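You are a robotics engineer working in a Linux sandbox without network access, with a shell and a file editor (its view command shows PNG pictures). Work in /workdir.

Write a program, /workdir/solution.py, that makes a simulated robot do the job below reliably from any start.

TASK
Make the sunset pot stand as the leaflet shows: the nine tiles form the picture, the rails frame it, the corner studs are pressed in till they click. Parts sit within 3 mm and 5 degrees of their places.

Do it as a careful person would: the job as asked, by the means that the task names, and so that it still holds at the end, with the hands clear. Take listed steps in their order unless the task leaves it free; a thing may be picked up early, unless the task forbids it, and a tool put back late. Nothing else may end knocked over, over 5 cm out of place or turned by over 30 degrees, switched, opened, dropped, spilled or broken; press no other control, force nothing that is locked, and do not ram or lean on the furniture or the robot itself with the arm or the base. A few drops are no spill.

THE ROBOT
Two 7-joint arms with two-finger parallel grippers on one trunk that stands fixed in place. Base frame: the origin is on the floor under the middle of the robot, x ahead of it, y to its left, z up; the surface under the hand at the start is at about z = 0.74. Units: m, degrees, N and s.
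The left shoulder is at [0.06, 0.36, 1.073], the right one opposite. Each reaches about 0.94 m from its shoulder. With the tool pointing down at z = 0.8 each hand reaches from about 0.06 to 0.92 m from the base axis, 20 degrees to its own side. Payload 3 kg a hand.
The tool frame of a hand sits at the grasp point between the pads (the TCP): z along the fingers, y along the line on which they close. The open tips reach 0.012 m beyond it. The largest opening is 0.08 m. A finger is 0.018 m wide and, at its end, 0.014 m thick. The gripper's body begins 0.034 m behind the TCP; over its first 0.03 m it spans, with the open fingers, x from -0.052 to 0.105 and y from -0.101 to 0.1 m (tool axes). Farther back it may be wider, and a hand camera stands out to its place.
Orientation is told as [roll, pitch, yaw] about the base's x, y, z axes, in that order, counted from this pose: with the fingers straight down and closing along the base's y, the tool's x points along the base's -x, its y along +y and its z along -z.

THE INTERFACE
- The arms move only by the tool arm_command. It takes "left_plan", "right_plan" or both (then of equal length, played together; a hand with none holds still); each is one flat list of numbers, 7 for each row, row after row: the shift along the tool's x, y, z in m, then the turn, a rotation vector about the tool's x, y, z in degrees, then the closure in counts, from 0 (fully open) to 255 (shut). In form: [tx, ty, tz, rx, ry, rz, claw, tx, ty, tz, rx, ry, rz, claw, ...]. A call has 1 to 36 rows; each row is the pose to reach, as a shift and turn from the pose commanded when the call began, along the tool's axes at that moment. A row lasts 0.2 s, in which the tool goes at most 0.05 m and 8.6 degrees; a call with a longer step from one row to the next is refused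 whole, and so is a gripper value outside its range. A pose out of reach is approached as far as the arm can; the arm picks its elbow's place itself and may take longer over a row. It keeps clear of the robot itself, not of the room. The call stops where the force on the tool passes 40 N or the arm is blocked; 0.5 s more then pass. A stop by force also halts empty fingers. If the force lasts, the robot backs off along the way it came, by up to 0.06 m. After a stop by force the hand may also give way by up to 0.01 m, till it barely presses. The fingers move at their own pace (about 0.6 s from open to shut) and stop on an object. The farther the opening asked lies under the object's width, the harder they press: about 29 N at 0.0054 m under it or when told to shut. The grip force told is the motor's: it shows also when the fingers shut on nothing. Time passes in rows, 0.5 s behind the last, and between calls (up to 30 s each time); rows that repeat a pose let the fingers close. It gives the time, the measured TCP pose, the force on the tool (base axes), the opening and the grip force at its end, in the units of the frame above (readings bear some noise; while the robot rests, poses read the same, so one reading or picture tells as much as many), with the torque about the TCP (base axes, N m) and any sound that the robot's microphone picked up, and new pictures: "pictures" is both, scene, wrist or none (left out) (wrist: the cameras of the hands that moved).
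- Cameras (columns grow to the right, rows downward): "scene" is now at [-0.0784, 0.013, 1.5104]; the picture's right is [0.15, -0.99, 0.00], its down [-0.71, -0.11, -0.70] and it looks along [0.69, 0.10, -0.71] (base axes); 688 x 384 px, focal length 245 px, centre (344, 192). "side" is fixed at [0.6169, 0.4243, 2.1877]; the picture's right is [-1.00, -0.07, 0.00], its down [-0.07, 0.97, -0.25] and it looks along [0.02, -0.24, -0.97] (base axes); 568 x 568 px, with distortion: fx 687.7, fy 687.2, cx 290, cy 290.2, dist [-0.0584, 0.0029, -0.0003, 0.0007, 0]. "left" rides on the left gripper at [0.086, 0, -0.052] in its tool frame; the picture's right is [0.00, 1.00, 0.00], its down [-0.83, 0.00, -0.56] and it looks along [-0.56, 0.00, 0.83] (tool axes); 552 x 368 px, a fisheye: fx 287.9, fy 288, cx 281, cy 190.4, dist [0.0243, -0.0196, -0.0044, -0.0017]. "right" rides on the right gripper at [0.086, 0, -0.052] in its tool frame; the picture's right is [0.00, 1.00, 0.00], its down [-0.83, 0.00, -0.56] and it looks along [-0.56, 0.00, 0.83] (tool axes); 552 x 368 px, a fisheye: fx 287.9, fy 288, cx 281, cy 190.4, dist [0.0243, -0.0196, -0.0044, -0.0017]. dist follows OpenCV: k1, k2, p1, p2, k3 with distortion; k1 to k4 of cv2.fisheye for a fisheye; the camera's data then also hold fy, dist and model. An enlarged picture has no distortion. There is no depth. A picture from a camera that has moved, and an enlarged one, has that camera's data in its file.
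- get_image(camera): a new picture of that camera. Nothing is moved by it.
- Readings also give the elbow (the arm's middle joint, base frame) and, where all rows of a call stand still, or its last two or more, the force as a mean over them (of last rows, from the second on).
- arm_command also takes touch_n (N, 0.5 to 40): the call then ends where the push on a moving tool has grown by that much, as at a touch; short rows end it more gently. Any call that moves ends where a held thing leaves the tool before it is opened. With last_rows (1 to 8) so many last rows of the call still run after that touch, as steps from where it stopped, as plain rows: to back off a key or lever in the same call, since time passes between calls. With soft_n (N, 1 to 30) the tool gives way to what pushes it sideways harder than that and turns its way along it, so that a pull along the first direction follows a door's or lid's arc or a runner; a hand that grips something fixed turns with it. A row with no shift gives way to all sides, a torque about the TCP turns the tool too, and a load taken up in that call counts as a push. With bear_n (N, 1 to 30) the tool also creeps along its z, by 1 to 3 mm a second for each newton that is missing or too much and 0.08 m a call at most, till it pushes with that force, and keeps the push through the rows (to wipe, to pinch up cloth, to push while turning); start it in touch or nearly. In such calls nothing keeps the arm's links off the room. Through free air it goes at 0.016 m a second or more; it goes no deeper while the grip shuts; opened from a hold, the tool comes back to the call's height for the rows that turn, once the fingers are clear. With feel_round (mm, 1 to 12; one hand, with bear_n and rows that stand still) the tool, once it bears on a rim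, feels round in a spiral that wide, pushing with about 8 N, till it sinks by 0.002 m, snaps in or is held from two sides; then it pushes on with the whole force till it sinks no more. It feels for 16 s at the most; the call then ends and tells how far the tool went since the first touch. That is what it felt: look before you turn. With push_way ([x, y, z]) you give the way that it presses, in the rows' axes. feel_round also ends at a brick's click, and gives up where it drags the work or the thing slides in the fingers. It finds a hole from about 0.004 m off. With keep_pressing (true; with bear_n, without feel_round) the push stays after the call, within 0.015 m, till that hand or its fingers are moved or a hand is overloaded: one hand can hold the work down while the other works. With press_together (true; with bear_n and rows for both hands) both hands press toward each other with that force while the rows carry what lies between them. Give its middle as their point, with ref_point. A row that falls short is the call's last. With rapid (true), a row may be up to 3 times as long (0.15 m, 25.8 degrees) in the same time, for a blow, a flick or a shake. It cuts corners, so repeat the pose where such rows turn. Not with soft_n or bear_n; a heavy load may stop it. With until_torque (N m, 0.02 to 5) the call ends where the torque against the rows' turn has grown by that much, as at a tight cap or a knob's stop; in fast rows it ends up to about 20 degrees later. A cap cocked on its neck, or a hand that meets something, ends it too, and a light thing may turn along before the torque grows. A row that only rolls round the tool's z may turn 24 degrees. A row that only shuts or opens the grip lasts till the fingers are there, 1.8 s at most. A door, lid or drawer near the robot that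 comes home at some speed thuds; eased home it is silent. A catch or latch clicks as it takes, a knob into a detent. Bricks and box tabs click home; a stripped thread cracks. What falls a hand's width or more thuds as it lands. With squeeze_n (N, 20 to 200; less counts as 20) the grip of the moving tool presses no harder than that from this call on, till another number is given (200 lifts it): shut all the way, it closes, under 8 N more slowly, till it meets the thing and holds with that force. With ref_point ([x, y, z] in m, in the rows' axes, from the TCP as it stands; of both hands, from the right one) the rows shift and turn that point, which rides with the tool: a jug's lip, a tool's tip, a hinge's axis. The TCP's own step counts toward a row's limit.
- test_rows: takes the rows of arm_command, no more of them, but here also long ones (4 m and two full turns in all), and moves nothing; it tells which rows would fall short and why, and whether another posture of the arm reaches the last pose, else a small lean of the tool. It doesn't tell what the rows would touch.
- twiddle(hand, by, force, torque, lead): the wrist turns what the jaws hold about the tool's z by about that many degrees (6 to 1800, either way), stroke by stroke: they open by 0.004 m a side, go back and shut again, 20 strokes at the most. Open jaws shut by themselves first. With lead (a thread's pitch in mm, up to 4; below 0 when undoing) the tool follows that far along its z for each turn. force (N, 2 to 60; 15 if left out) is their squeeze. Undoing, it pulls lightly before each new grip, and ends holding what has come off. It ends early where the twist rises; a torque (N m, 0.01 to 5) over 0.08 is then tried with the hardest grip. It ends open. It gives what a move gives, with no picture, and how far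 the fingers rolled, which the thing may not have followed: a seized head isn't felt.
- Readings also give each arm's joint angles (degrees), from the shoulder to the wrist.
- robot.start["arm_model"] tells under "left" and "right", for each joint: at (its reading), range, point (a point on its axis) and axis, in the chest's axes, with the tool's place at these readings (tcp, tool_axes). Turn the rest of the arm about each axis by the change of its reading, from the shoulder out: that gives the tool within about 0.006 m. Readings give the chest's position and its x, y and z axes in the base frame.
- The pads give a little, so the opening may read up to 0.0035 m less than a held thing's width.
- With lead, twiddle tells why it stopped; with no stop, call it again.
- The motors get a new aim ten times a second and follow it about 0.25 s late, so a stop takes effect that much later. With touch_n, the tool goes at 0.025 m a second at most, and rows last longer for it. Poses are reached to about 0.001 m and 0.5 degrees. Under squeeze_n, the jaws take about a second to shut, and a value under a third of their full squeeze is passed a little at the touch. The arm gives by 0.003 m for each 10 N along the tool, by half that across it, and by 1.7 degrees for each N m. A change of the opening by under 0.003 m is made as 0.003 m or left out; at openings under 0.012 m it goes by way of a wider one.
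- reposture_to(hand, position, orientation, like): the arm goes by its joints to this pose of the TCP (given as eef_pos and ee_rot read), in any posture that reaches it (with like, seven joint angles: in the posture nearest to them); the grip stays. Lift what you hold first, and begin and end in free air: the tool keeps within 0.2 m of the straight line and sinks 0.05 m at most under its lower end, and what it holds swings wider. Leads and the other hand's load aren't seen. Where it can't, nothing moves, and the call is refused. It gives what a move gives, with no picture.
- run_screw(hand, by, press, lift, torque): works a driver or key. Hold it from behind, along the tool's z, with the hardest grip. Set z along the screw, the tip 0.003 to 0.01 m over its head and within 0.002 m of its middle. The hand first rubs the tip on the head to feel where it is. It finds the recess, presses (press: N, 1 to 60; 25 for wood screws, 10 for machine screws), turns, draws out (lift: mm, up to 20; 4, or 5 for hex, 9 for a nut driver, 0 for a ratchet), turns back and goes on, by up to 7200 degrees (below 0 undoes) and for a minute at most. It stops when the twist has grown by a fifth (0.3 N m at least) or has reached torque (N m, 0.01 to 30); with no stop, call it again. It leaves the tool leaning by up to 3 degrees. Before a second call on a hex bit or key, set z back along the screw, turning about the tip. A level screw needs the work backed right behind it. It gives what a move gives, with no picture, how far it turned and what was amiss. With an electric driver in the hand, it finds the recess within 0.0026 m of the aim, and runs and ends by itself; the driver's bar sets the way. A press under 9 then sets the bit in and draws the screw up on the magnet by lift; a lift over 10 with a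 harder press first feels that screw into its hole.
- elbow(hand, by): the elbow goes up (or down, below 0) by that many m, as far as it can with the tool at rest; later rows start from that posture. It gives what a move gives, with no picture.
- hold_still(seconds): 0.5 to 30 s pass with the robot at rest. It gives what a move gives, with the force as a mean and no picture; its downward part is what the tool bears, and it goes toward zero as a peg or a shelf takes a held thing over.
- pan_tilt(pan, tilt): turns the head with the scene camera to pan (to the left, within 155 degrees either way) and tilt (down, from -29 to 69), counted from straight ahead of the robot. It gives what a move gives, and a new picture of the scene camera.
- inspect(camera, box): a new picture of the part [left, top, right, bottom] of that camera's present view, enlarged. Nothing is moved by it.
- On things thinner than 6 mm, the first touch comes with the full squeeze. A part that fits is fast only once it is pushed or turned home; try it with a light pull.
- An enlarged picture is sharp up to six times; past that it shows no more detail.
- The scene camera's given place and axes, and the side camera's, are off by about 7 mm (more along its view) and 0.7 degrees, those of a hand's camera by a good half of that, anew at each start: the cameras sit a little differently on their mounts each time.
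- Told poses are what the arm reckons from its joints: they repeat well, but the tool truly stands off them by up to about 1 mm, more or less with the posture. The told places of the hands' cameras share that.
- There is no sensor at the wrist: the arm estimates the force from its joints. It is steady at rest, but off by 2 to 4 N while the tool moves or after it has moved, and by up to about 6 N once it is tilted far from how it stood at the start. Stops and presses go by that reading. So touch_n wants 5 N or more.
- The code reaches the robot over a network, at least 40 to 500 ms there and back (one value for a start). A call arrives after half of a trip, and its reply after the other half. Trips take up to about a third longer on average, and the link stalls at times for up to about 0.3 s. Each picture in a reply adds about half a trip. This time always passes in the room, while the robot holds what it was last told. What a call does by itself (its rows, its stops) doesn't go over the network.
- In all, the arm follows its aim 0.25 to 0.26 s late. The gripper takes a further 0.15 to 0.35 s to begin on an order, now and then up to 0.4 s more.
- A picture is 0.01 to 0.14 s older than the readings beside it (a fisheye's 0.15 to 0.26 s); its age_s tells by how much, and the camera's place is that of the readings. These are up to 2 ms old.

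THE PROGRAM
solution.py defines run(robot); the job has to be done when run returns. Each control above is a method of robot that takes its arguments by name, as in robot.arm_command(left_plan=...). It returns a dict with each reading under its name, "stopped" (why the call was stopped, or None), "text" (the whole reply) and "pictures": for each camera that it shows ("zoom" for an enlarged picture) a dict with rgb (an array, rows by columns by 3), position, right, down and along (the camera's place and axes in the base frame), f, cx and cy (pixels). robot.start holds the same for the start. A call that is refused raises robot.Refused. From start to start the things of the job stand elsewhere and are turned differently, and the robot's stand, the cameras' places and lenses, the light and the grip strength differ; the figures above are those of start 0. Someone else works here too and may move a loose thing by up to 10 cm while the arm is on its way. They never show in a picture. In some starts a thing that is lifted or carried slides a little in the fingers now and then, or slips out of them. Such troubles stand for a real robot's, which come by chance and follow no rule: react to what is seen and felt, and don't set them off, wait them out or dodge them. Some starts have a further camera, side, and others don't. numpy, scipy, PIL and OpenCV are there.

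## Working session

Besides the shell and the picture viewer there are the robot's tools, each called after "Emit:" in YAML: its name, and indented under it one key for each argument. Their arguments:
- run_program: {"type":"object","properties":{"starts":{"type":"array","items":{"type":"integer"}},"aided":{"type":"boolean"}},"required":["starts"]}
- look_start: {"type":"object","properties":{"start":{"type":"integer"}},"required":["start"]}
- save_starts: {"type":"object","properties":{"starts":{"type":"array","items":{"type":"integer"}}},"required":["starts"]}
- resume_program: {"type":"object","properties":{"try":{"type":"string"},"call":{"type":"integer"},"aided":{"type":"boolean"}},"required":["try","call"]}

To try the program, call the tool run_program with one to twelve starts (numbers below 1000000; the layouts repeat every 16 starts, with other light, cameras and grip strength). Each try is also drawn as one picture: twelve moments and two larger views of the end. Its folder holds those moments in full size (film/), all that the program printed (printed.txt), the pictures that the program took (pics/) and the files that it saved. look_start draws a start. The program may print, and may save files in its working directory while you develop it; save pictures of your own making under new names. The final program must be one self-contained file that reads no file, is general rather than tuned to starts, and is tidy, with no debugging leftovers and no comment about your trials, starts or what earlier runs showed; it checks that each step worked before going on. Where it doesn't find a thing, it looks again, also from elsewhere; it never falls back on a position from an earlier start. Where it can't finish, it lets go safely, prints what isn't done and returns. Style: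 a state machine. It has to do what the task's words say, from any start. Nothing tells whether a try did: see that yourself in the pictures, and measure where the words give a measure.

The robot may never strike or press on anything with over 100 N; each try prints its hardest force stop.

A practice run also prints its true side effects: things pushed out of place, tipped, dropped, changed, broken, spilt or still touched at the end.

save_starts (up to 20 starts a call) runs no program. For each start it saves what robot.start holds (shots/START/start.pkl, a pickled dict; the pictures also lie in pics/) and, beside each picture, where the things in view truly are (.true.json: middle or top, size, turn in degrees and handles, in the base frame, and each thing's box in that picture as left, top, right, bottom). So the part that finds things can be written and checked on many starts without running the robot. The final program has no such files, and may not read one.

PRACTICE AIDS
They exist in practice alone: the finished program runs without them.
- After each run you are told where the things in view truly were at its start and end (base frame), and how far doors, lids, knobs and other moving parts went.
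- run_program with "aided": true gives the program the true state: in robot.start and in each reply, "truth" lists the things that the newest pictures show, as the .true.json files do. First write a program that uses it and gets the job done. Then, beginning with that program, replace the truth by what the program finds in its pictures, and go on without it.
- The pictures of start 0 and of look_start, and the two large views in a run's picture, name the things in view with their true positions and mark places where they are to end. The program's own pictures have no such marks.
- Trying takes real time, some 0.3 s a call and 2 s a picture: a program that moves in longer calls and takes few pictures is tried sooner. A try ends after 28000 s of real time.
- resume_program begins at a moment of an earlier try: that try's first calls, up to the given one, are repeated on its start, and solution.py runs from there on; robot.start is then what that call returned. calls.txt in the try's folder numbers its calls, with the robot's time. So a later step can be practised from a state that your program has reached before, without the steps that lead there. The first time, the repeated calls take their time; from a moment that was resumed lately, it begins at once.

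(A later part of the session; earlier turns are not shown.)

```bash
cd /workdir && cat src/70_planning* src/60_arms*
```

```text
# --------------------------------------------------------------------------
# Choosing how to take a part and where to set it down
# --------------------------------------------------------------------------

@dataclass(eq=False)
class Grasp:
    tool: np.ndarray   # in the part's frame
    depth: float       # of the fingertips under the part's top
    cost: float
    square: bool       # upright and central enough to fit the part into the stand


def make_grasps(kind, yaws, pitches, offsets, depths, square):
    """Grasps across the part's width, pitched about the line on which the fingers close."""
    top, length = kind.shape.corners[:, 2].max(), kind.shape.corners[:, 0].max()
    grasps = []
    for pitch, offset, depth in product({*pitches, *np.negative(pitches)}, {*offsets, *np.negative(offsets)}, depths):
        tool = rigid(turn=(0, pitch, 0)) @ DOWN
        pad = fingers(0)[0].at(tool).corners()
        tool = shifted(tool, (offset - pad[:, 0].mean(), 0, top - depth - pad[:, 2].min()))
        cost = (pitch / 25) ** 2 + 3 * (offset / length) ** 2 + (1 + abs(pitch) / 10) * (1 - depth / max(depths))
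        if separation([box.at(tool) for box in HAND_BODY], kind.shape.boxes) > 0.004:
            grasps += [Grasp(level(0, 0, 0, yaw) @ tool, depth, cost, square(abs(pitch), abs(offset))) for yaw in yaws]
    return sorted(grasps, key=lambda grasp: grasp.cost)


GRASPS = {
    TILES: make_grasps(TILES, (0, 90, 180, 270), (0, 12, 24, 36, 48), (0, 0.009, 0.018), (0.0045, 0.0065, 0.0085),
                       lambda pitch, offset: pitch <= 12 and offset <= 0.009),
    RAILS: make_grasps(RAILS, (0, 180), (0, 12, 24, 36), (0, 0.01, 0.02, 0.04, 0.06), (0.004, 0.008, 0.013),
                       lambda pitch, offset: pitch == 0 and offset <= 0.02),
    STUDS: make_grasps(STUDS, (0, 90, 180, 270), (0, 12, 24, 36, 48, 126), (0, 0.005), (0.0075, 0.013),
                       lambda pitch, offset: pitch <= 12 and offset == 0)}

# How far over its place a part may be let go, where the fingers have no room beside it.
MOST_DROP = {TILES: 0.0056, RAILS: 0.003, STUDS: 0.0}
TIP_ROOM = 0.0007


@dataclass
class Errand:
    """One move of a part: to a place in the stand or, with no place, to a free spot."""
    arm: Arm
    part: Part
    grasp: Grasp
    opening: float
    cost: float
    goal: np.ndarray = None
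    place: Place = None
    manner: str = "carry"   # or "drag", under the fingertips


class Planner:
    def __init__(self, bench, arms):
        self.bench, self.arms = bench, arms

    @staticmethod
    def near(boxes, pose):
        return [box for box in boxes if box.distance(pose[:3, 3]) < 0.2]

    @staticmethod
    def room(tool, kind, solids):
        """The widest useful opening at which the hand fits here, with a cost for tightness."""
        if separation([box.at(tool) for box in HAND_BODY], solids) < 0.005:
            return None
        for play, spare, cost in ((0.007, 0.003, 0), (0.004, 0.002, 0.5), (0.0025, 0.001, 1.5)):
            reach = [box.grown((spare, spare, 0)).at(tool) for box in fingers(kind.width + 2 * play)]
            if separation(reach, solids) > TIP_ROOM - spare * np.sin(np.radians(norm(lean_of(tool)))):
                return kind.width + 2 * play, cost
        return None

    def picks(self, part, solids, square=False):
        """The ways to take the part as it lies, best first."""
        solids, found = self.near(solids, part.pose), []
        for grasp in GRASPS[part.kind]:
            tool = part.pose @ grasp.tool
            if square > grasp.square or norm(lean_of(tool)) > 56 or abs(tool[2, 1]) > 0.35:
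                continue
            strains = {arm: arm.strain(tool) for arm in self.arms}
            room = min(strains.values()) < np.inf and self.room(tool, part.kind, solids)
            if room:
                found += [Errand(arm, part, grasp, room[0], grasp.cost + room[1] + strain)
                          for arm, strain in strains.items() if strain < np.inf]
        return sorted(found, key=lambda errand: errand.cost)

    def drop(self, tool, kind, solids, slack=0.0):
        """How far above this pose the hand has to let go, or None if that is too far."""
        for height in np.arange(0, MOST_DROP[kind] + slack + 1e-6, 0.0004):
            if separation(hand_boxes(raised(tool, height), kind.width + 0.007), solids) > TIP_ROOM:
                return height
        return None

    def fitting(self, part, place, solids):
        """The best way to carry the part straight to its place."""
        best, goal = None, self.bench.base @ place.pose
        around = self.near(solids, goal)
        for pick, alike in product(self.picks(part, solids, square=True), part.kind.alike):
            tool = goal @ alike @ pick.grasp.tool
            if best and pick.cost >= best.cost:
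                break
            cost = pick.cost + pick.arm.strain(tool) if tilt_of(alike) < 1 else np.inf
            drop = self.drop(tool, part.kind, around) if cost < np.inf else None
            if drop is not None:
                roll = pick.arm.posture(tool)[2] - pick.arm.posture(part.pose @ pick.grasp.tool)[2]
                cost += 300 * drop + abs(roll) / 600 + 0.5 * abs(part.middle[1] - pick.arm.shoulder[1])
                if not best or cost < best.cost:
                    best = replace(pick, cost=cost, goal=goal @ alike, place=place)
        return best

    def free_spots(self, part, solids, wish, tilt=0.0):
        """Poses on the board where the part could lie with room round it, the most wished first."""
        reach = BOARD_HALF - part.kind.width / 2 - 0.006
        grid = product(np.linspace(-reach[0], reach[0], 15), np.linspace(-reach[1], reach[1], 38), [0])
        standing = [box for box in solids if box.corners()[:, 2].max() > self.bench.board_z + 0.002]
        for point in sorted(to_world(self.bench.board, list(grid)), key=wish):
            if clearance(standing, point[None] + (0, 0, 0.003)) < part.kind.width / 2 + 0.012:
                continue
            for yaw in range(0, 360, 30):
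                pose = resting(part.kind.shape, level(*point, yaw) @ rigid(turn=(0, tilt, 0)), point[2])
                on_board = (abs(to_local(self.bench.board, to_world(pose, part.kind.shape.corners)))[:, :2] < BOARD_HALF).all()
                if on_board and separation(part.kind.shape.at(pose), standing) > 0.012:
                    yield pose

    def setting_down(self, part, solids, spots, worth, patience=40):
        """The best way to carry the part to one of these spots; worth gives the cost of going on from there."""
        picks, best, tried = self.picks(part, solids)[:24], None, 0
        for spot in spots if picks else ():
            around, options = self.near(solids, spot), []
            for pick in picks:
                tool = spot @ pick.grasp.tool
                strain = pick.arm.strain(tool) if norm(lean_of(tool)) < 56 else np.inf
                room = strain < np.inf and self.room(tool, part.kind, around)
                if room:
                    cost = pick.cost + strain + room[1] + apart(spot, part.pose)[1] / 200
                    options.append(replace(pick, goal=spot, cost=cost))
                    break
            for option in options:
                option.cost += worth(replace(part, pose=spot))
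                best = option if option.cost < (best.cost if best else np.inf) else best
                tried += 1 if best else 0.1
            if tried > patience:
                break
        return best

    def presses(self, part, solids):
        """The ways to lay the fingertips on the part's top."""
        half = part.kind.shape.corners.max(0)
        for arm, pitch, back, flip in product(self.arms, (0, 20, 32, 44), (0, 0.012, 0.024), (0, 180)):
            outward = unit((part.middle - arm.shoulder) * (1, 1, 0))
            spot = *np.clip(-back * outward @ part.pose[:3, :2], 0.007 - half[:2], half[:2] - 0.007), half[2]
            yaw = np.degrees(np.arctan2(outward[1], outward[0])) if pitch else yaw_of(part.pose) + 90
            tool = tool_pose((0, 0, 0), yaw + flip, pitch * np.cross(outward, (0, 0, 1))[:2])
            tip = to_world(tool, (-PAD_HALF * np.sign(round(tool[2, 0], 3)), 0, TIP))
            tool = shifted(tool, to_world(part.pose, spot) - tip)
            opening = 0 if pitch else half[0] / 2
            cost = arm.strain(tool) + pitch / 30 + 40 * back + (0 if pitch else tilt_of(part.pose) / 4)
            body = [box.at(tool) for box in HAND_BODY]
            if cost < np.inf and separation(body, solids + part.boxes) > 0.012:
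                yield Errand(arm, part, Grasp(inverse(part.pose) @ tool, 0, 0, False), opening, cost, manner="drag")

    def dragging(self, part, solids, goals):
        """The best way to drag the part to one of these goals, each given with a cost."""
        best, presses = None, list(self.presses(part, solids))
        for (goal, worth), press in product(goals, presses):
            tool = slide(part.pose, goal) @ part.pose @ press.grasp.tool
            cost = press.cost + worth + press.arm.strain(tool)
            if cost < (best.cost if best else np.inf) and separation([box.at(tool) for box in HAND_BODY], solids) > 0.012:
                best = replace(press, goal=goal, cost=cost)
        return best

    def drawing_near(self, part, solids):
        """A drag that brings a part from the edge of the arms' reach to where it can be taken."""
        neighbours = [box for other in self.bench.loose if other is not part for box in other.boxes] + self.bench.stand()
        goals = []
        for heading in (180, 150, 210):
            for distance in np.arange(0.01, 0.075, 0.01):
                shift = to_world(level(0, 0, 0, heading), (distance, 0, 0))
                goal = self.bench.at_rest(part.kind.shape, shifted(part.pose, shift))
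                if separation(part.kind.shape.at(goal), neighbours) < 0.003 or goal[2, 3] > part.middle[2] + 0.007:
                    break
                if tilt_of(goal) < 1 and tilt_of(self.bench.at_rest(part.kind.shape, shifted(goal, (0.008, 0, 0)))) < 1:
                    picks = self.picks(replace(part, pose=goal), solids)
                    goals += [(goal, pick.cost + 10 * distance + abs(heading - 180) / 100) for pick in picks[:1]]
        return self.dragging(part, solids, goals)

    def direct(self, place, parts):
        """The best single move that fills the place."""
        errands = []
        for part in filter(place.takes, parts):
            solids = self.bench.solids(part)
            errand = self.fitting(part, place, solids)
            seat = self.bench.base @ place.seat(inverse(self.bench.base) @ part.pose)
            if part.kind is not STUDS and apart(seat, part.pose)[0] < 0.012 and (not errand or tilt_of(part.pose) < 1):
                errand = self.dragging(part, solids, [(seat, 0)]) or errand
            errands += [replace(errand, place=place)] if errand else []
        return min(errands, key=lambda errand: errand.cost, default=None)

    def relay(self, place):
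        """A move that brings a part to where it can be taken for the place."""
        target = (self.bench.base @ place.pose)[:3, 3]
        for part in sorted(filter(place.takes, self.bench.loose), key=lambda part: norm(part.middle - target)):
            solids = self.bench.solids(part)

            def worth(moved):
                onward = self.fitting(moved, place, solids)
                return onward.cost if onward else np.inf

            def wish(point):
                return norm(point - target) + 0.5 * norm(point - part.middle) + 0.3 * point[0]

            errand = self.setting_down(part, solids, self.free_spots(part, solids, wish), worth)
            if part.kind is not STUDS and (not errand or errand.grasp.cost > 2):
                errand = self.drawing_near(part, solids) or errand
            if part.kind is STUDS and not errand and tilt_of(part.pose) > 100:
                errand = self.setting_down(part, solids, self.free_spots(part, solids, wish, STUD_LEAN), lambda moved: 0)
            if errand:
                return errand
        return None

    def removal(self, part, site):
        """A carry that takes the part off the site, to where it is easy to take again."""
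        solids = self.bench.solids(part)

        def worth(moved):
            return min((pick.cost for pick in self.picks(moved, solids + site, square=True)), default=8.0)

        def wish(point):
            return norm(point - part.middle) + 2 * max(point[0] - 0.78, 0) + 2 * max(0.17 - abs(point[1]), 0)

        return self.setting_down(part, solids, self.free_spots(part, solids + site, wish), worth)

    def unloading(self, arm, near):
        """Where the hand can set down what it holds, however that sits in the fingers."""
        solids, grasp = self.bench.solids(), Grasp(inverse(arm.load.pose), 0, 0, False)
        for tilt in (0, STUD_LEAN) if arm.load.kind is STUDS else (0,):
            for spot in self.free_spots(arm.load, solids, lambda point: norm(point - near) + 0.5 * point[0], tilt):
                tool = raised(spot @ grasp.tool, 0.002)
                if arm.strain(tool) < 1 and self.room(tool, arm.load.kind, solids):
                    return Errand(arm, arm.load.at(arm.pose), grasp, arm.opening, 0, spot)
        return None


# --------------------------------------------------------------------------
# The robot: its cameras and its arms
# --------------------------------------------------------------------------

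class Trouble(Exception):
    """A step did not go as planned."""


class Link:
    """The robot's controls, with the newest readings."""

    def __init__(self, robot):
        self.robot, self.readings = robot, dict(robot.start)
        self.clicked = False   # during the last call

    def call(self, control, **arguments):
        try:
            reply = getattr(self.robot, control)(**arguments)
        except self.robot.Refused as refusal:
            raise Trouble(f"{control} was refused: {refusal}") from refusal
        self.readings.update(reply)
        self.clicked = any(sound in str(reply.get("heard")) for sound in ("snap", "click"))
        return reply


class Camera:
    def __init__(self, link, name):
        self.link, self.name = link, name
        self.whole = link.call("get_image", camera=name)["pictures"][name]
        self.mount = np.eye(4)   # where the camera truly sits, from where it is told to

    def enlarge(self, box):
        return self.link.call("inspect", camera=self.name, box=[float(side) for side in box])["pictures"]["zoom"]

    def frame(self, told, points):
        """The part of the whole picture that holds these points."""
        local = to_local(told @ self.mount, points)
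        flat = np.clip(local[:, :2] / np.maximum(local[:, 2:], 0.01), -0.8, 0.8)
        if self.whole.get("model") == "fisheye":
            flat = unit(flat) * np.arctan(norm(flat, axis=1, keepdims=True))
        pixels = flat * self.whole["f"] + (self.whole["cx"], self.whole["cy"])
        size = np.array(self.whole["rgb"].shape[1::-1])
        return [*np.clip(pixels.min(0), 0, size - 20), *np.clip(pixels.max(0), 20, size)]


class Head(Camera):
    def __init__(self, link):
        super().__init__(link, "scene")

    def aim(self, pan, tilt):
        self.whole = self.link.call("pan_tilt", pan=pan, tilt=tilt)["pictures"]["scene"]
        return View(self.whole, self.mount)

    def look(self, points):
        return View(self.enlarge(self.frame(told_pose(self.whole), points)), self.mount)


class Arm:
    UPPER_ARM, FOREARM, WRIST_OFFSET, WRIST_LENGTH = 0.3266, 0.3928, 0.088, 0.207
    MOST_STRETCH, FULL_STRETCH, MOST_ROLL, LEAST_BEND = 0.7145, 0.718, 150.0, -15.0
    ROW_SHIFT, ROW_TURN, ROWS = 0.045, 8.0, 20

    def __init__(self, link, name, side):
        self.link, self.name, self.side = link, name, side
        self.camera = Camera(link, name)
        self.shoulder = np.array([0.06, 0.36 * side, 1.073])
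        self.rest = tool_pose((0.42, 0.48 * side, 1.0))
        self.opening = WIDEST_GAP
        self.load = None   # the part in the hand, posed in the tool's frame

    def reading(self, name):
        return self.link.readings[f"{self.name}_{name}"]

    @property
    def pose(self):
        turn = Rotation.from_euler("xyz", self.reading("ee_rot"), degrees=True).as_rotvec(degrees=True)
        return rigid(self.reading("eef_pos"), turn) @ DOWN

    @property
    def gap(self):
        return self.reading("finger_gap")

    def boxes(self, tool):
        return hand_boxes(tool, self.opening) + [box.at(tool) for box in (self.load.boxes if self.load else [])]

    def look(self, points):
        return self.view_of(self.camera.enlarge(self.camera.frame(self.pose @ LENS, points)))

    def view_of(self, picture):
        tool = told_pose(picture) @ inverse(LENS)
        tool[:3, 3] = self.reading("eef_pos")
        blockers = [box.grown(0.001).at(tool) for box in fingers(self.gap)]
        return View(dict(picture, position=(tool @ LENS)[:3, 3]), self.camera.mount, blockers)

    def middle_yaw(self, position):
        """The tool's yaw at which the last joint is in the middle of its range."""
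        ahead, left = position[:2] - self.shoulder[:2]
        return np.degrees(np.arctan2(left, ahead)) - 45 * self.side

    def posture(self, tool):
        """The wrist's distance from the shoulder, its bend, and its roll from the middle of its range."""
        axis = tool[:3, 2]
        wrist = tool[:3, 3] - self.WRIST_LENGTH * axis - self.shoulder
        wrist -= self.WRIST_OFFSET * unit(wrist - (wrist @ axis) * axis)
        stretch = norm(wrist)
        fold = np.arccos(min((self.FOREARM ** 2 + stretch ** 2 - self.UPPER_ARM ** 2) / (2 * self.FOREARM * stretch), 1))
        forearm_dip = np.degrees(fold - np.arcsin(wrist[2] / stretch)) + 12
        tool_dip = np.degrees(np.arctan2(-axis[2], axis[:2] @ unit(wrist[:2])))
        yaw = yaw_of(rigid(turn=(*-lean_of(tool), 0)) @ tool @ DOWN)
        return stretch, tool_dip - forearm_dip, wrap(yaw - self.middle_yaw(wrist + self.shoulder))

    def strain(self, tool):
        """How near this pose is to the arm's limits: 0 well within them, infinite beyond."""
        stretch, bend, roll = self.posture(tool)
        slack = np.array([(self.MOST_STRETCH - stretch) / 0.01, (bend - self.LEAST_BEND) / 25,
                          (self.MOST_ROLL - abs(roll)) / 20])
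        return np.maximum(1 - slack, 0).sum() if slack.min() >= 0 else np.inf

    def rows(self, poses):
        start, claw = inverse(self.pose), round(255 * np.clip(1 - self.opening / WIDEST_GAP, 0, 1))
        steps = [start @ pose for pose in poses]
        return {f"{self.name}_plan": [float(value) for step in steps for value in (*step[:3, 3], *turn_of(step), claw)]}

    def move(self, *targets, pace=1.0, touch=None):
        """Go straight through the targets. Tells whether a touch of this many newtons ended it early."""
        poses = []
        for start, end in zip((self.pose,) + targets, targets):
            count = int(max(np.divide(apart(start, end), (self.ROW_SHIFT * pace, self.ROW_TURN)))) + 1
            poses += [between(start, end, (k + 1) / count) for k in range(count)]
        poses.append(poses[-1])
        for first in range(0, len(poses), self.ROWS):
            options = {"touch_n": touch} if touch else {}
            stopped = self.link.call("arm_command", **self.rows(poses[first:first + self.ROWS]), **options)["stopped"]
            if self.load and not self.holds(self.load.kind.width):
                name, self.load = self.load.kind.name, None
                raise Trouble(f"the {name} left the fingers")
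            if stopped and touch:
                return True
            if stopped:
                raise Trouble(f"the {self.name} arm was stopped: {stopped}")
        distance, angle = apart(self.pose, targets[-1])
        if distance > 0.008 or angle > 4:
            raise Trouble(f"the {self.name} arm fell short")
        return False

    def settle(self, target, within, lever=0.03):
        """Repeat a small move till nothing within the lever's length is farther off than this."""
        for _ in range(6):
            distance, angle = apart(self.pose, target)
            if np.hypot(distance, np.radians(angle) * lever) < within:
                break
            self.move(target)

    def press(self, force, *poses, **options):
        """Bear straight down with this force, through these poses. Tells whether something clicked."""
        down = [float(value) for value in -self.pose[2, :3]]
        reply = self.link.call("arm_command", **self.rows([self.pose] * 4 + list(poses)), bear_n=force, push_way=down,
                               **options)
        DEBUG("press", self.reading("eef_pos"), self.reading("force"), reply.get("heard"))
        return self.link.clicked

    def withdraw(self):
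        """Go up out of a press. The first step is long, since the arm's aim lies deep in what it pressed."""
        self.link.call("arm_command", **self.rows([raised(self.pose, height) for height in (0.016, 0.028, 0.04)]))

    def set_gap(self, gap):
        self.opening = gap
        self.link.call("arm_command", **self.rows([self.pose] * 2))

    def holds(self, width):
        return -0.004 < self.gap - width < 0.004

    def grip(self, width):
        """Shut on something this wide. Tells whether it is there."""
        self.set_gap(max(width - 0.008, 0))
        return self.holds(width)

    def route(self, target, floor=TABLE_Z + 0.08, wall=()):
        """Waypoints to the target: above the floor, clear of the wall, within reach and the wrist's range."""
        ends = []
        for tool in (self.pose, target):
            middle = self.middle_yaw(tool[:3, 3])
            yaw = yaw_of(rigid(turn=(*-lean_of(tool), 0)) @ tool @ DOWN)
            ends.append([*tool[:3, 3], middle + wrap(yaw - middle), *lean_of(tool)])
        change = np.subtract(*ends)
        count = int(max(norm(change[:3]) / 0.04, norm(change[3:]) / 7)) + 2
        waypoints = []
        for x, y, z, yaw, *lean in np.linspace(*ends, count):
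            tool = tool_pose((x, y, z), yaw, lean)
            tool = raised(tool, max(floor - min(box.corners()[:, 2].min() for box in self.boxes(tool)), 0))
            for _ in range(30 if 0 < len(waypoints) < count - 1 else 0):
                if self.posture(tool)[0] < self.MOST_STRETCH and separation(self.boxes(tool), wall) > 0.015:
                    break
                tool = shifted(tool, 0.005 * unit((self.shoulder - tool[:3, 3]) * (1, 1, 0)))
            waypoints.append(tool)
        return waypoints + [target]
```

```bash
cd /workdir && cat src/50_bench* src/35_hand* src/30_kit*
```

```text
# --------------------------------------------------------------------------
# What lies where on the bench
# --------------------------------------------------------------------------

def resting(shape, pose, z):
    """The pose moved up or down till the shape stands on the height z."""
    return raised(pose, z - to_world(pose, shape.corners)[:, 2].min())


def along_sight(view, pose, z):
    """The pose moved along its line of sight till its middle is at the height z."""
    ray = pose[:3, 3] - view.eye
    return shifted(pose, ray * (z - pose[2, 3]) / ray[2])


class Bench:
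    def __init__(self, table, board, leaflet, base):
        self.table, self.board, self.leaflet, self.base = table, board, leaflet, base
        self.loose = []
        self.built = {}   # place -> the part there, posed in the base's frame

    @property
    def board_z(self):
        return self.board[2, 3]

    def built_parts(self):
        return [part.at(self.base) for part in self.built.values()]

    def open_places(self):
        return [place for place in PLACES if place not in self.built]

    def missing(self):
        """The kinds of which a part is unaccounted for."""
        known = [part.kind for part in [*self.loose, *self.built.values()]]
        return [kind for kind in KINDS if known.count(kind) < kind.count]

    def sort_out(self):
        """Count tiles and rails as built where they lie in their places, and as loose where they do not."""
        for place, part in list(self.built.items()):
            if part.kind is not STUDS and not place.filled_by(part.pose):
                self.loose.append(self.built.pop(place).at(self.base))
        for place, part in product(self.open_places(), list(self.loose)):
            if part.kind is not STUDS and place.takes(part) and place.filled_by(inverse(self.base) @ part.pose):
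                self.loose.remove(part)
                self.built[place] = part.at(inverse(self.base))

    def ground(self):
        return [self.table, self.leaflet.wall] + BOARD.at(self.board)

    def stand(self):
        return BASE.at(self.base) + [box for part in self.built_parts() for box in part.boxes]

    def solids(self, without=None):
        return self.ground() + self.stand() + [box for part in self.loose if part is not without for box in part.boxes]

    def skyline(self):
        """The height of the tallest thing on the table, the leaflet aside."""
        return max(box.corners()[:, 2].max() for box in self.solids() if box is not self.leaflet.wall)

    def screens(self, without=None):
        """The solids, made a little smaller, so that they hide only what is surely behind them."""
        return [box.grown(-0.001) for box in self.solids(without)]

    def heights(self, points):
        """The height of the table, the board or the stand under these points."""
        heights = np.full(len(points), self.board_z - BOARD_THICK)
        for box in BOARD.at(self.board) + self.stand():
            over = (abs(to_local(box.pose, points)[:, :2]) < box.half[:2]).all(1)
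            heights[over] = np.maximum(heights[over], box.pose[2, 3] + box.half[2])
        return heights

    def at_rest(self, shape, pose):
        """How a tile or a rail lies if it is laid down here: flat, or leaning on an edge."""
        flat = level(*pose[:3, 3], yaw_of(pose))
        half = shape.corners.max(0)
        underside = to_world(flat, list(product(*(np.linspace(-h, h, int(h / 0.0015)) for h in half[:2]), [0])))
        levers = np.c_[underside[:, :2] - flat[:2, 3], np.ones(len(underside))]
        *slope, z = linprog((0, 0, 1), -levers, -self.heights(underside), bounds=(None, None)).x
        up = unit(np.array([-slope[0], -slope[1], 1]))
        lean = unit(np.cross((0, 0, 1), up)) * np.degrees(np.arccos(min(up[2], 1)))
        return nudged(flat, (0, 0, z + half[2] * up[2] - flat[2, 3]), lean)

    def ways_to_lie(self, view, shape, rough):
        """The poses at rest that would appear about where the rough pose does."""
        ways = []
        for rise, off in product((0, -0.008, 0.014, 0.024), ((0, 0), (0.005, 0), (-0.005, 0), (0, 0.005), (0, -0.005))):
            start = shifted(along_sight(view, rough, rough[2, 3] + rise), (*off, 0))
            pose = self.at_rest(shape, start)
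            seen = along_sight(view, rough, pose[2, 3])
            if apart(pose, seen)[0] < 0.009:
                pose[:3, 3] = seen[:3, 3]
                if not any(np.all(np.less(apart(pose, other), (0.004, 4))) for other in ways):
                    ways.append(pose)
        return ways

    def settled(self, view, shape, pose):
        """The pose moved along its line of sight till the shape touches what it lies on."""
        supports = [self.table] + BOARD.at(self.board) + self.stand()
        moves = (along_sight(view, pose, pose[2, 3] + rise) for rise in np.arange(0.006, -0.007, -0.0005))
        return next((moved for moved in moves if separation(shape.at(moved), supports) < 0), pose)

    def fit_lying(self, view, shape, rough, yaw):
        """Fits of a tile or a rail near a rough pose: lying as it should, or else leaning on something unknown."""
        others = [box.grown(-0.003) for box in self.ground() + self.stand()]
        fits = [fit_shape([view], shape, pose, freedom(0.003, yaw, 0, 1.5 * (tilt_of(pose) > 1)), others)
                for pose in self.ways_to_lie(view, shape, rough)]
        if max((fit.share for fit in fits), default=0) < 0.6:
            fits.append(fit_shape([view], shape, rough, freedom(0.003, yaw, 0.002, yaw), others))
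        return [replace(fit, pose=self.settled(view, shape, fit.pose)) if tilt_of(fit.pose) > 1 else fit for fit in fits]

    def tile_near(self, view, top, rough):
        found, centred = [], centred_on_paint(top, rough)
        for start in (rough, centred, centred @ level(0, 0, 0, 25), centred @ level(0, 0, 0, -25)):
            for fit in self.fit_lying(view, TILE, start, 8):
                likeness = self.leaflet.likeness(view, fit.pose)
                second, first = np.sort(likeness.ravel())[-2:]
                face, turns = np.unravel_index(likeness.argmax(), likeness.shape)
                if fit.share > 0.5 and first > 0.55 and first - second > 0.04:
                    found.append(Part(TILES, fit.pose @ level(0, 0, 0, 90 * turns), int(face), first + fit.merit))
            if found and best_of(found).quality > 1.6:
                break
        return best_of(found)

    def rail_near(self, view, rough):
        return best_of(Part(RAILS, fit.pose, quality=fit.merit)
                       for fit in self.fit_lying(view, RAIL, rough, 2.5) if fit.share > 0.55)

    def stud_near(self, view, top, spot):
        """The stud at a white spot: on its stem, on its side or on its cap."""
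        white = whiteness(top, self.board) * (norm(top.points - spot, axis=2) < 0.03)
        others = [box.grown(-0.002) for box in self.ground() + self.stand()]
        around = 0.008 * np.array([(1, 1, 0), (1, -1, 0), (-1, 1, 0), (-1, -1, 0)])

        def overlap(pose):
            outline = np.zeros(white.shape, np.uint8)
            for box in STUD.at(pose):
                cells = (view.on_level(view.project(box.grown(-0.001).corners()), spot[2]) - top.points[0, 0]) / top.cell
                cv2.fillConvexPoly(outline, cv2.convexHull(np.int32(np.rint(cells[:, 1::-1]))), 1)
            return (outline * white).sum() / max(np.maximum(outline * top.seen, white).sum(), 1)

        def attempts(tilt, yaws, spread, doubt):
            for yaw, z in product(yaws, self.board_z + np.array([0, -BOARD_THICK, BASE_HEIGHT + TILE_THICK])):
                pose = level(*spot, yaw) @ rigid(turn=(0, tilt, 0))
                pose = along_sight(view, pose, resting(STUD, pose, z)[2, 3])
                if (abs(self.heights(pose[:3, 3] + around) - z) < 0.003).any():
                    fit = fit_shape([view], STUD, pose, freedom(0.004, spread), others)
                    sunk = separation(STUD.at(fit.pose), others) < -0.001
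                    borne = self.heights(fit.pose[:3, 3] + around / 4).max() > z - 0.003
                    quality = (fit.share + fit.merit + overlap(fit.pose)) / 2 - doubt - 0.15 * (sunk or not borne)
                    yield Part(STUDS, fit.pose, quality=quality)

        found = list(attempts(0, (0, 30, 60), 10, 0))
        if max((part.quality for part in found), default=0) < 0.97:
            found += [*attempts(STUD_LEAN, range(0, 360, 30), 10, 0.06), *attempts(180, (0, 30, 60), 10, 0.12)]
        return best_of(part for part in found if part.quality > 0.7)

    def sightings(self, view, kinds):
        """The parts of these kinds that the view shows whole."""
        low, high = self.table.corners().min(0), self.table.corners().max(0)
        top = TopView(view, self.board_z + TILE_THICK, (low[0] - 0.04, min(high[0], 1.05)),
                      (low[1] - 0.04, min(high[1] + 0.04, 0.8)), 0.002)
        behind = hidden([self.leaflet.wall.grown(0.012)], view.eye, top.points.reshape(-1, 3)).reshape(top.seen.shape)
        free = (self.table.distance(top.points) < 0.03) & ~behind
        for part in self.built_parts():
            free &= norm(top.points - along_sight(view, part.pose, top.points[0, 0, 2])[:3, 3], axis=2) > 0.004
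        faces = [face for k, face in enumerate(self.leaflet.faces) if k not in [place.face for place in self.built]]
        for kind in kinds:
            if kind is TILES:
                parts = [self.tile_near(view, top, rough) for rough in spot_tiles(top, free, faces)]
            elif kind is RAILS:
                parts = [self.rail_near(view, rough) for rough in spot_rails(top, free, self.board)]
            else:
                parts = [self.stud_near(view, top, spot) for spot in spot_studs(top, free, self.board)]
            for part in filter(None, parts):
                if view.holds(view.project(part.surroundings(0))).all():
                    yield part

    def take_stock(self, views, kinds):
        """Renew the list of loose parts. One that is not seen is kept unless another sighting takes its place."""
        built = self.built_parts()
        seen = sorted((part for view in views for part in self.sightings(view, kinds)), key=lambda part: -part.quality)
        self.loose = [part for part in distinct(built + seen + self.loose) if part not in built]

    def shows(self, view, part):
        """False if the view shows another face, or another turn of it, where this tile is thought to be."""
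        if part.kind is not TILES:
            return True
        likeness = self.leaflet.likeness(view, part.pose)
        return likeness[part.face, 0] > likeness.max() - 0.08 or likeness.max() < 0.6

    def follow_base(self, view, guess=None):
        """Measure the base anew. Tells whether it was found."""
        guess = self.base if guess is None else guess
        parts = [part.at(guess) for part in self.built.values()] + self.loose
        covers = [box.grown(0.0006) for part in parts for box in part.boxes]
        for free in (freedom(0.0015, 0.6, 0.0006), freedom(0.005, 2, 0.0006)):
            fit = fit_shape([view], BASE, guess, free, covers)
            DEBUG_FIT("base", view, BASE, guess, fit)
            if fit.share > 0.62:
                self.base = fit.pose
                return True
        return False

    def follow_built(self, view):
        """Measure the built parts that are in full view. Returns the places at which the part is not to be seen."""
        view, unseen = view.within(self.base), []
        for place, part in self.built.items():
            others = [other for other in self.built.values() if other is not part]
            loose = [box.at(inverse(self.base)) for other in self.loose for box in other.boxes]
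            outline = to_world(part.pose, part.kind.shape.points)
            if not view.holds(view.project(outline)).all() or hidden(view.blockers + loose, view.eye, outline).mean() > 0.15:
                continue
            covers = [box.grown(-0.0005) for other in others for box in other.boxes] + loose
            for free in (freedom(0.001, 1), freedom(0.002, 2, 0.002, 5)):
                fit = fit_shape([view], part.kind.shape, place.seat(part.pose), free, covers)
                if fit.share > 0.75:
                    break
            DEBUG_FIT("check " + str(place), view, part.kind.shape, place.seat(part.pose), fit)
            if fit.share > 0.5 and self.shows(view, replace(part, pose=fit.pose)):
                part.pose = fit.pose
            else:
                unseen.append(place)
        return unseen


def best_of(parts):
    return max(parts, key=lambda part: part.quality, default=None)


def distinct(parts):
    """The first sighting of each part, and no more parts than the kit has."""
    kept = []
    for part in parts:
        peers = [other for other in kept if other.kind is part.kind]
        twice = part.kind is TILES and any(other.face == part.face for other in peers)
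        inside = separation(part.boxes, [box for other in kept for box in other.boxes]) < -0.005
        if not twice and not inside and len(peers) < part.kind.count:
            kept.append(part)
    return kept


@dataclass(eq=False)
class Place:
    """Where a part belongs, in the base's frame."""
    kind: Kind
    pose: np.ndarray
    face: int = None

    @property
    def outward(self):
        return np.sign(np.round(self.pose[:3, 3], 3)) * (1, 1, 0)

    @property
    def rank(self):
        """Places are filled by rank: in the leaflet's steps, and the tiles from the middle outward."""
        return KINDS.index(self.kind), np.count_nonzero(self.outward)

    def takes(self, part):
        return part.kind is self.kind and part.face == self.face

    def seat(self, pose):
        """Of the poses in which a part fills this place, the one nearest to the given pose."""
        return min((self.pose @ alike for alike in self.kind.alike), key=lambda seat: apart(seat, pose)[1])

    def filled_by(self, pose):
        off = inverse(self.seat(pose)) @ pose
        return (abs(np.r_[off[:3, 3], turn_of(off)]) < self.kind.tolerance).all()

    def __str__(self):
        ahead, left = self.outward[:2].astype(int)
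        words = [("", "far", "near")[ahead], ("", "left", "right")[left]]
        return f"the {' '.join(filter(None, words)) or 'middle'} {self.kind.name}"


PLACES = (
    [Place(TILES, level((1 - face // 3) * TILE_PITCH, (1 - face % 3) * TILE_PITCH, TILE_THICK / 2), face)
     for face in (4, 1, 5, 7, 3, 2, 8, 0, 6)]
    + [Place(RAILS, turn @ level(0, GROOVE_MIDDLE, RAIL_HALF - GROOVE_DEPTH)) for turn in QUARTER_TURNS]
    + [Place(STUDS, turn @ level(GROOVE_MIDDLE, GROOVE_MIDDLE, STUD_HEIGHT / 2 - GROOVE_DEPTH))
       for turn in QUARTER_TURNS])

# The hand, in the tool's frame.
TIP, WIDEST_GAP = 0.0124, 0.08
PAD_HALF, FINGER_THICK = 0.009, 0.014
DOWN = np.diag([-1.0, 1.0, -1.0, 1.0])
LENS = from_axes((0.0865, 0, -0.052), (0, 1, 0), (-0.8268, 0, -0.5625), (-0.5625, 0, 0.8268))
HAND_BODY = [Box.spanning((-0.02, 0.02), (-0.102, 0.102), (-0.065, -0.034)),
             Box.spanning((-0.032, 0.032), (-0.104, 0.104), (-0.11, -0.065)),
             Box.spanning((-0.054, 0), (-0.024, 0.024), (-0.11, -0.041)),
             Box.spanning((0, 0.117), (-0.02, 0.02), (-0.11, -0.044)),
             Box.spanning((-0.05, 0.05), (-0.05, 0.095), (-0.26, -0.107))]


def fingers(gap):
    boxes = []
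    for side in (1, -1):
        pad, shank = side * (gap / 2 + np.array([(0, FINGER_THICK), (0.008, 0.027)]))
        boxes += [Box.spanning((-PAD_HALF, PAD_HALF), pad, (-0.006, TIP)),
                  Box.spanning((-0.0105, 0.0105), shank, (-0.034, -0.006))]
    return boxes


def hand_boxes(tool, gap):
    return [box.at(tool) for box in fingers(gap) + HAND_BODY]


def finger_marks(gap):
    """The edges of the pads that the hand's own camera sees well."""
    edges = np.array([[(7.31, 2.0, 11.06), (7.31, 10.0, 11.06)], [(8.61, 9.53, -4.61), (8.61, 9.53, 7.39)],
                      [(8.61, 2.0, -5.09), (8.61, 9.0, -5.09)], [(-8.99, 2.0, -5.16), (-8.99, 8.0, -5.16)],
                      [(5.81, 8.1, -5.61), (-7.19, 8.1, -5.61)]]) / 1000 + (0, gap / 2, 0)
    return Shape(HAND_BODY[-1:], 0.001, edges=[*edges, *edges * (1, -1, 1)])


def tool_pose(position, yaw=0.0, lean=(0, 0)):
    """The tool pointing down, turned by the yaw, then leaning by a level rotation vector."""
    return rigid(position, (*lean, 0)) @ level(0, 0, 0, yaw) @ DOWN


def lean_of(tool):
    axis = np.array([tool[1, 2], -tool[0, 2]])
    return unit(axis) * np.degrees(np.arctan2(norm(axis), -tool[2, 2]))


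# --------------------------------------------------------------------------
# The kit and the hand, in metres
# --------------------------------------------------------------------------

def block(half_x, half_y, low, high):
    return Box.spanning((-half_x, half_x), (-half_y, half_y), (low, high))


def square_edges(half, z):
    corners = [np.array([a * half, b * half, z]) for a, b in ((1, 1), (-1, 1), (-1, -1), (1, -1))]
    return list(zip(corners, corners[1:] + corners[:1]))


QUARTER_TURNS = [level(0, 0, 0, yaw) for yaw in (0, 90, 180, 270)]

# The base has its origin on the bed that takes the tiles; a groove and a rim run round the bed.
BASE_HALF, RIM_INNER, BED_HALF = 0.103, 0.0965, 0.0795
GROOVE_DEPTH, GROOVE_MIDDLE = 0.004, 0.088
BASE_THICK, BASE_HEIGHT = 0.012, 0.014
BASE = Shape(
    [block(BASE_HALF, BASE_HALF, -BASE_THICK, -GROOVE_DEPTH), block(BED_HALF, BED_HALF, -BASE_THICK, 0)]
    + [Box.spanning((RIM_INNER, BASE_HALF), (-BASE_HALF, BASE_HALF), (-BASE_THICK, 0)).at(turn)
       for turn in QUARTER_TURNS],
    0.005,
    edges=square_edges(BASE_HALF, 0) + square_edges(RIM_INNER, 0) + square_edges(BED_HALF, 0)
    + square_edges(BASE_HALF, -BASE_THICK) + square_edges(RIM_INNER, -GROOVE_DEPTH)
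    + square_edges(BED_HALF, -GROOVE_DEPTH))

TABLE_Z, BOARD_THICK = 0.74, 0.010
LEAFLET_LEAN = 25.0
BOARD_HALF = np.array([0.165, 0.40])
BOARD = Shape([block(*BOARD_HALF, -BOARD_THICK, 0)], 0.012, radii=(0.001,))

# Parts have their origin in the middle. A tile's x points to the picture's top, its y to the left.
TILE_HALF, TILE_THICK, TILE_PITCH = 0.026, 0.010, 0.053
RAIL_HALF, RAIL_HALF_LENGTH = 0.008, 0.0785
CAP_HALF, CAP_THICK, STEM_HALF, STUD_HEIGHT = 0.013, 0.009, 0.008, 0.0255
STUD_LEAN = 72.0   # tilt of a stud that lies on its side
TILE = Shape([block(TILE_HALF, TILE_HALF, -0.002, TILE_THICK / 2), block(0.0256, 0.0256, -TILE_THICK / 2, -0.002)],
             0.003, radii=(0.0005, 0.0009))
RAIL = Shape([block(RAIL_HALF_LENGTH, RAIL_HALF, -RAIL_HALF, RAIL_HALF)], 0.003, radii=(0.0007,))
STUD = Shape([block(CAP_HALF, CAP_HALF, STUD_HEIGHT / 2 - CAP_THICK, STUD_HEIGHT / 2),
              block(STEM_HALF, STEM_HALF, -STUD_HEIGHT / 2, STUD_HEIGHT / 2 - CAP_THICK)],
             0.002, radii=(0.002, 0.0011))


@dataclass(eq=False)
class Kind:
    name: str
    shape: Shape
    count: int
    width: float       # between the fingers
    tolerance: tuple   # shifts and turns by which such a part may be off its place
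    alike: list        # the turns that leave it looking the same


TILES = Kind("tile", TILE, 9, 2 * TILE_HALF, (0.0018, 0.0018, 0.0018, 3.5, 3.5, 2.0), [np.eye(4)])
RAILS = Kind("rail", RAIL, 4, 2 * RAIL_HALF, (0.0014, 0.0013, 0.0013, 7.0, 1.4, 1.5), QUARTER_TURNS[::2])
STUDS = Kind("stud", STUD, 4, 2 * CAP_HALF, (0.0025, 0.0025, 0.0025, 5.0, 5.0, 5.0), QUARTER_TURNS)
KINDS = (TILES, RAILS, STUDS)


@dataclass(eq=False)
class Part:
    kind: Kind
    pose: np.ndarray
    face: int = None   # for a tile, its place in the picture, row by row
    quality: float = 0.0

    @property
    def boxes(self):
        return self.kind.shape.at(self.pose)

    @property
    def middle(self):
        return self.pose[:3, 3]

    def surroundings(self, margin):
        return np.vstack([box.grown(margin).corners() for box in self.boxes])

    def at(self, frame):
        return replace(self, pose=frame @ self.pose)
```

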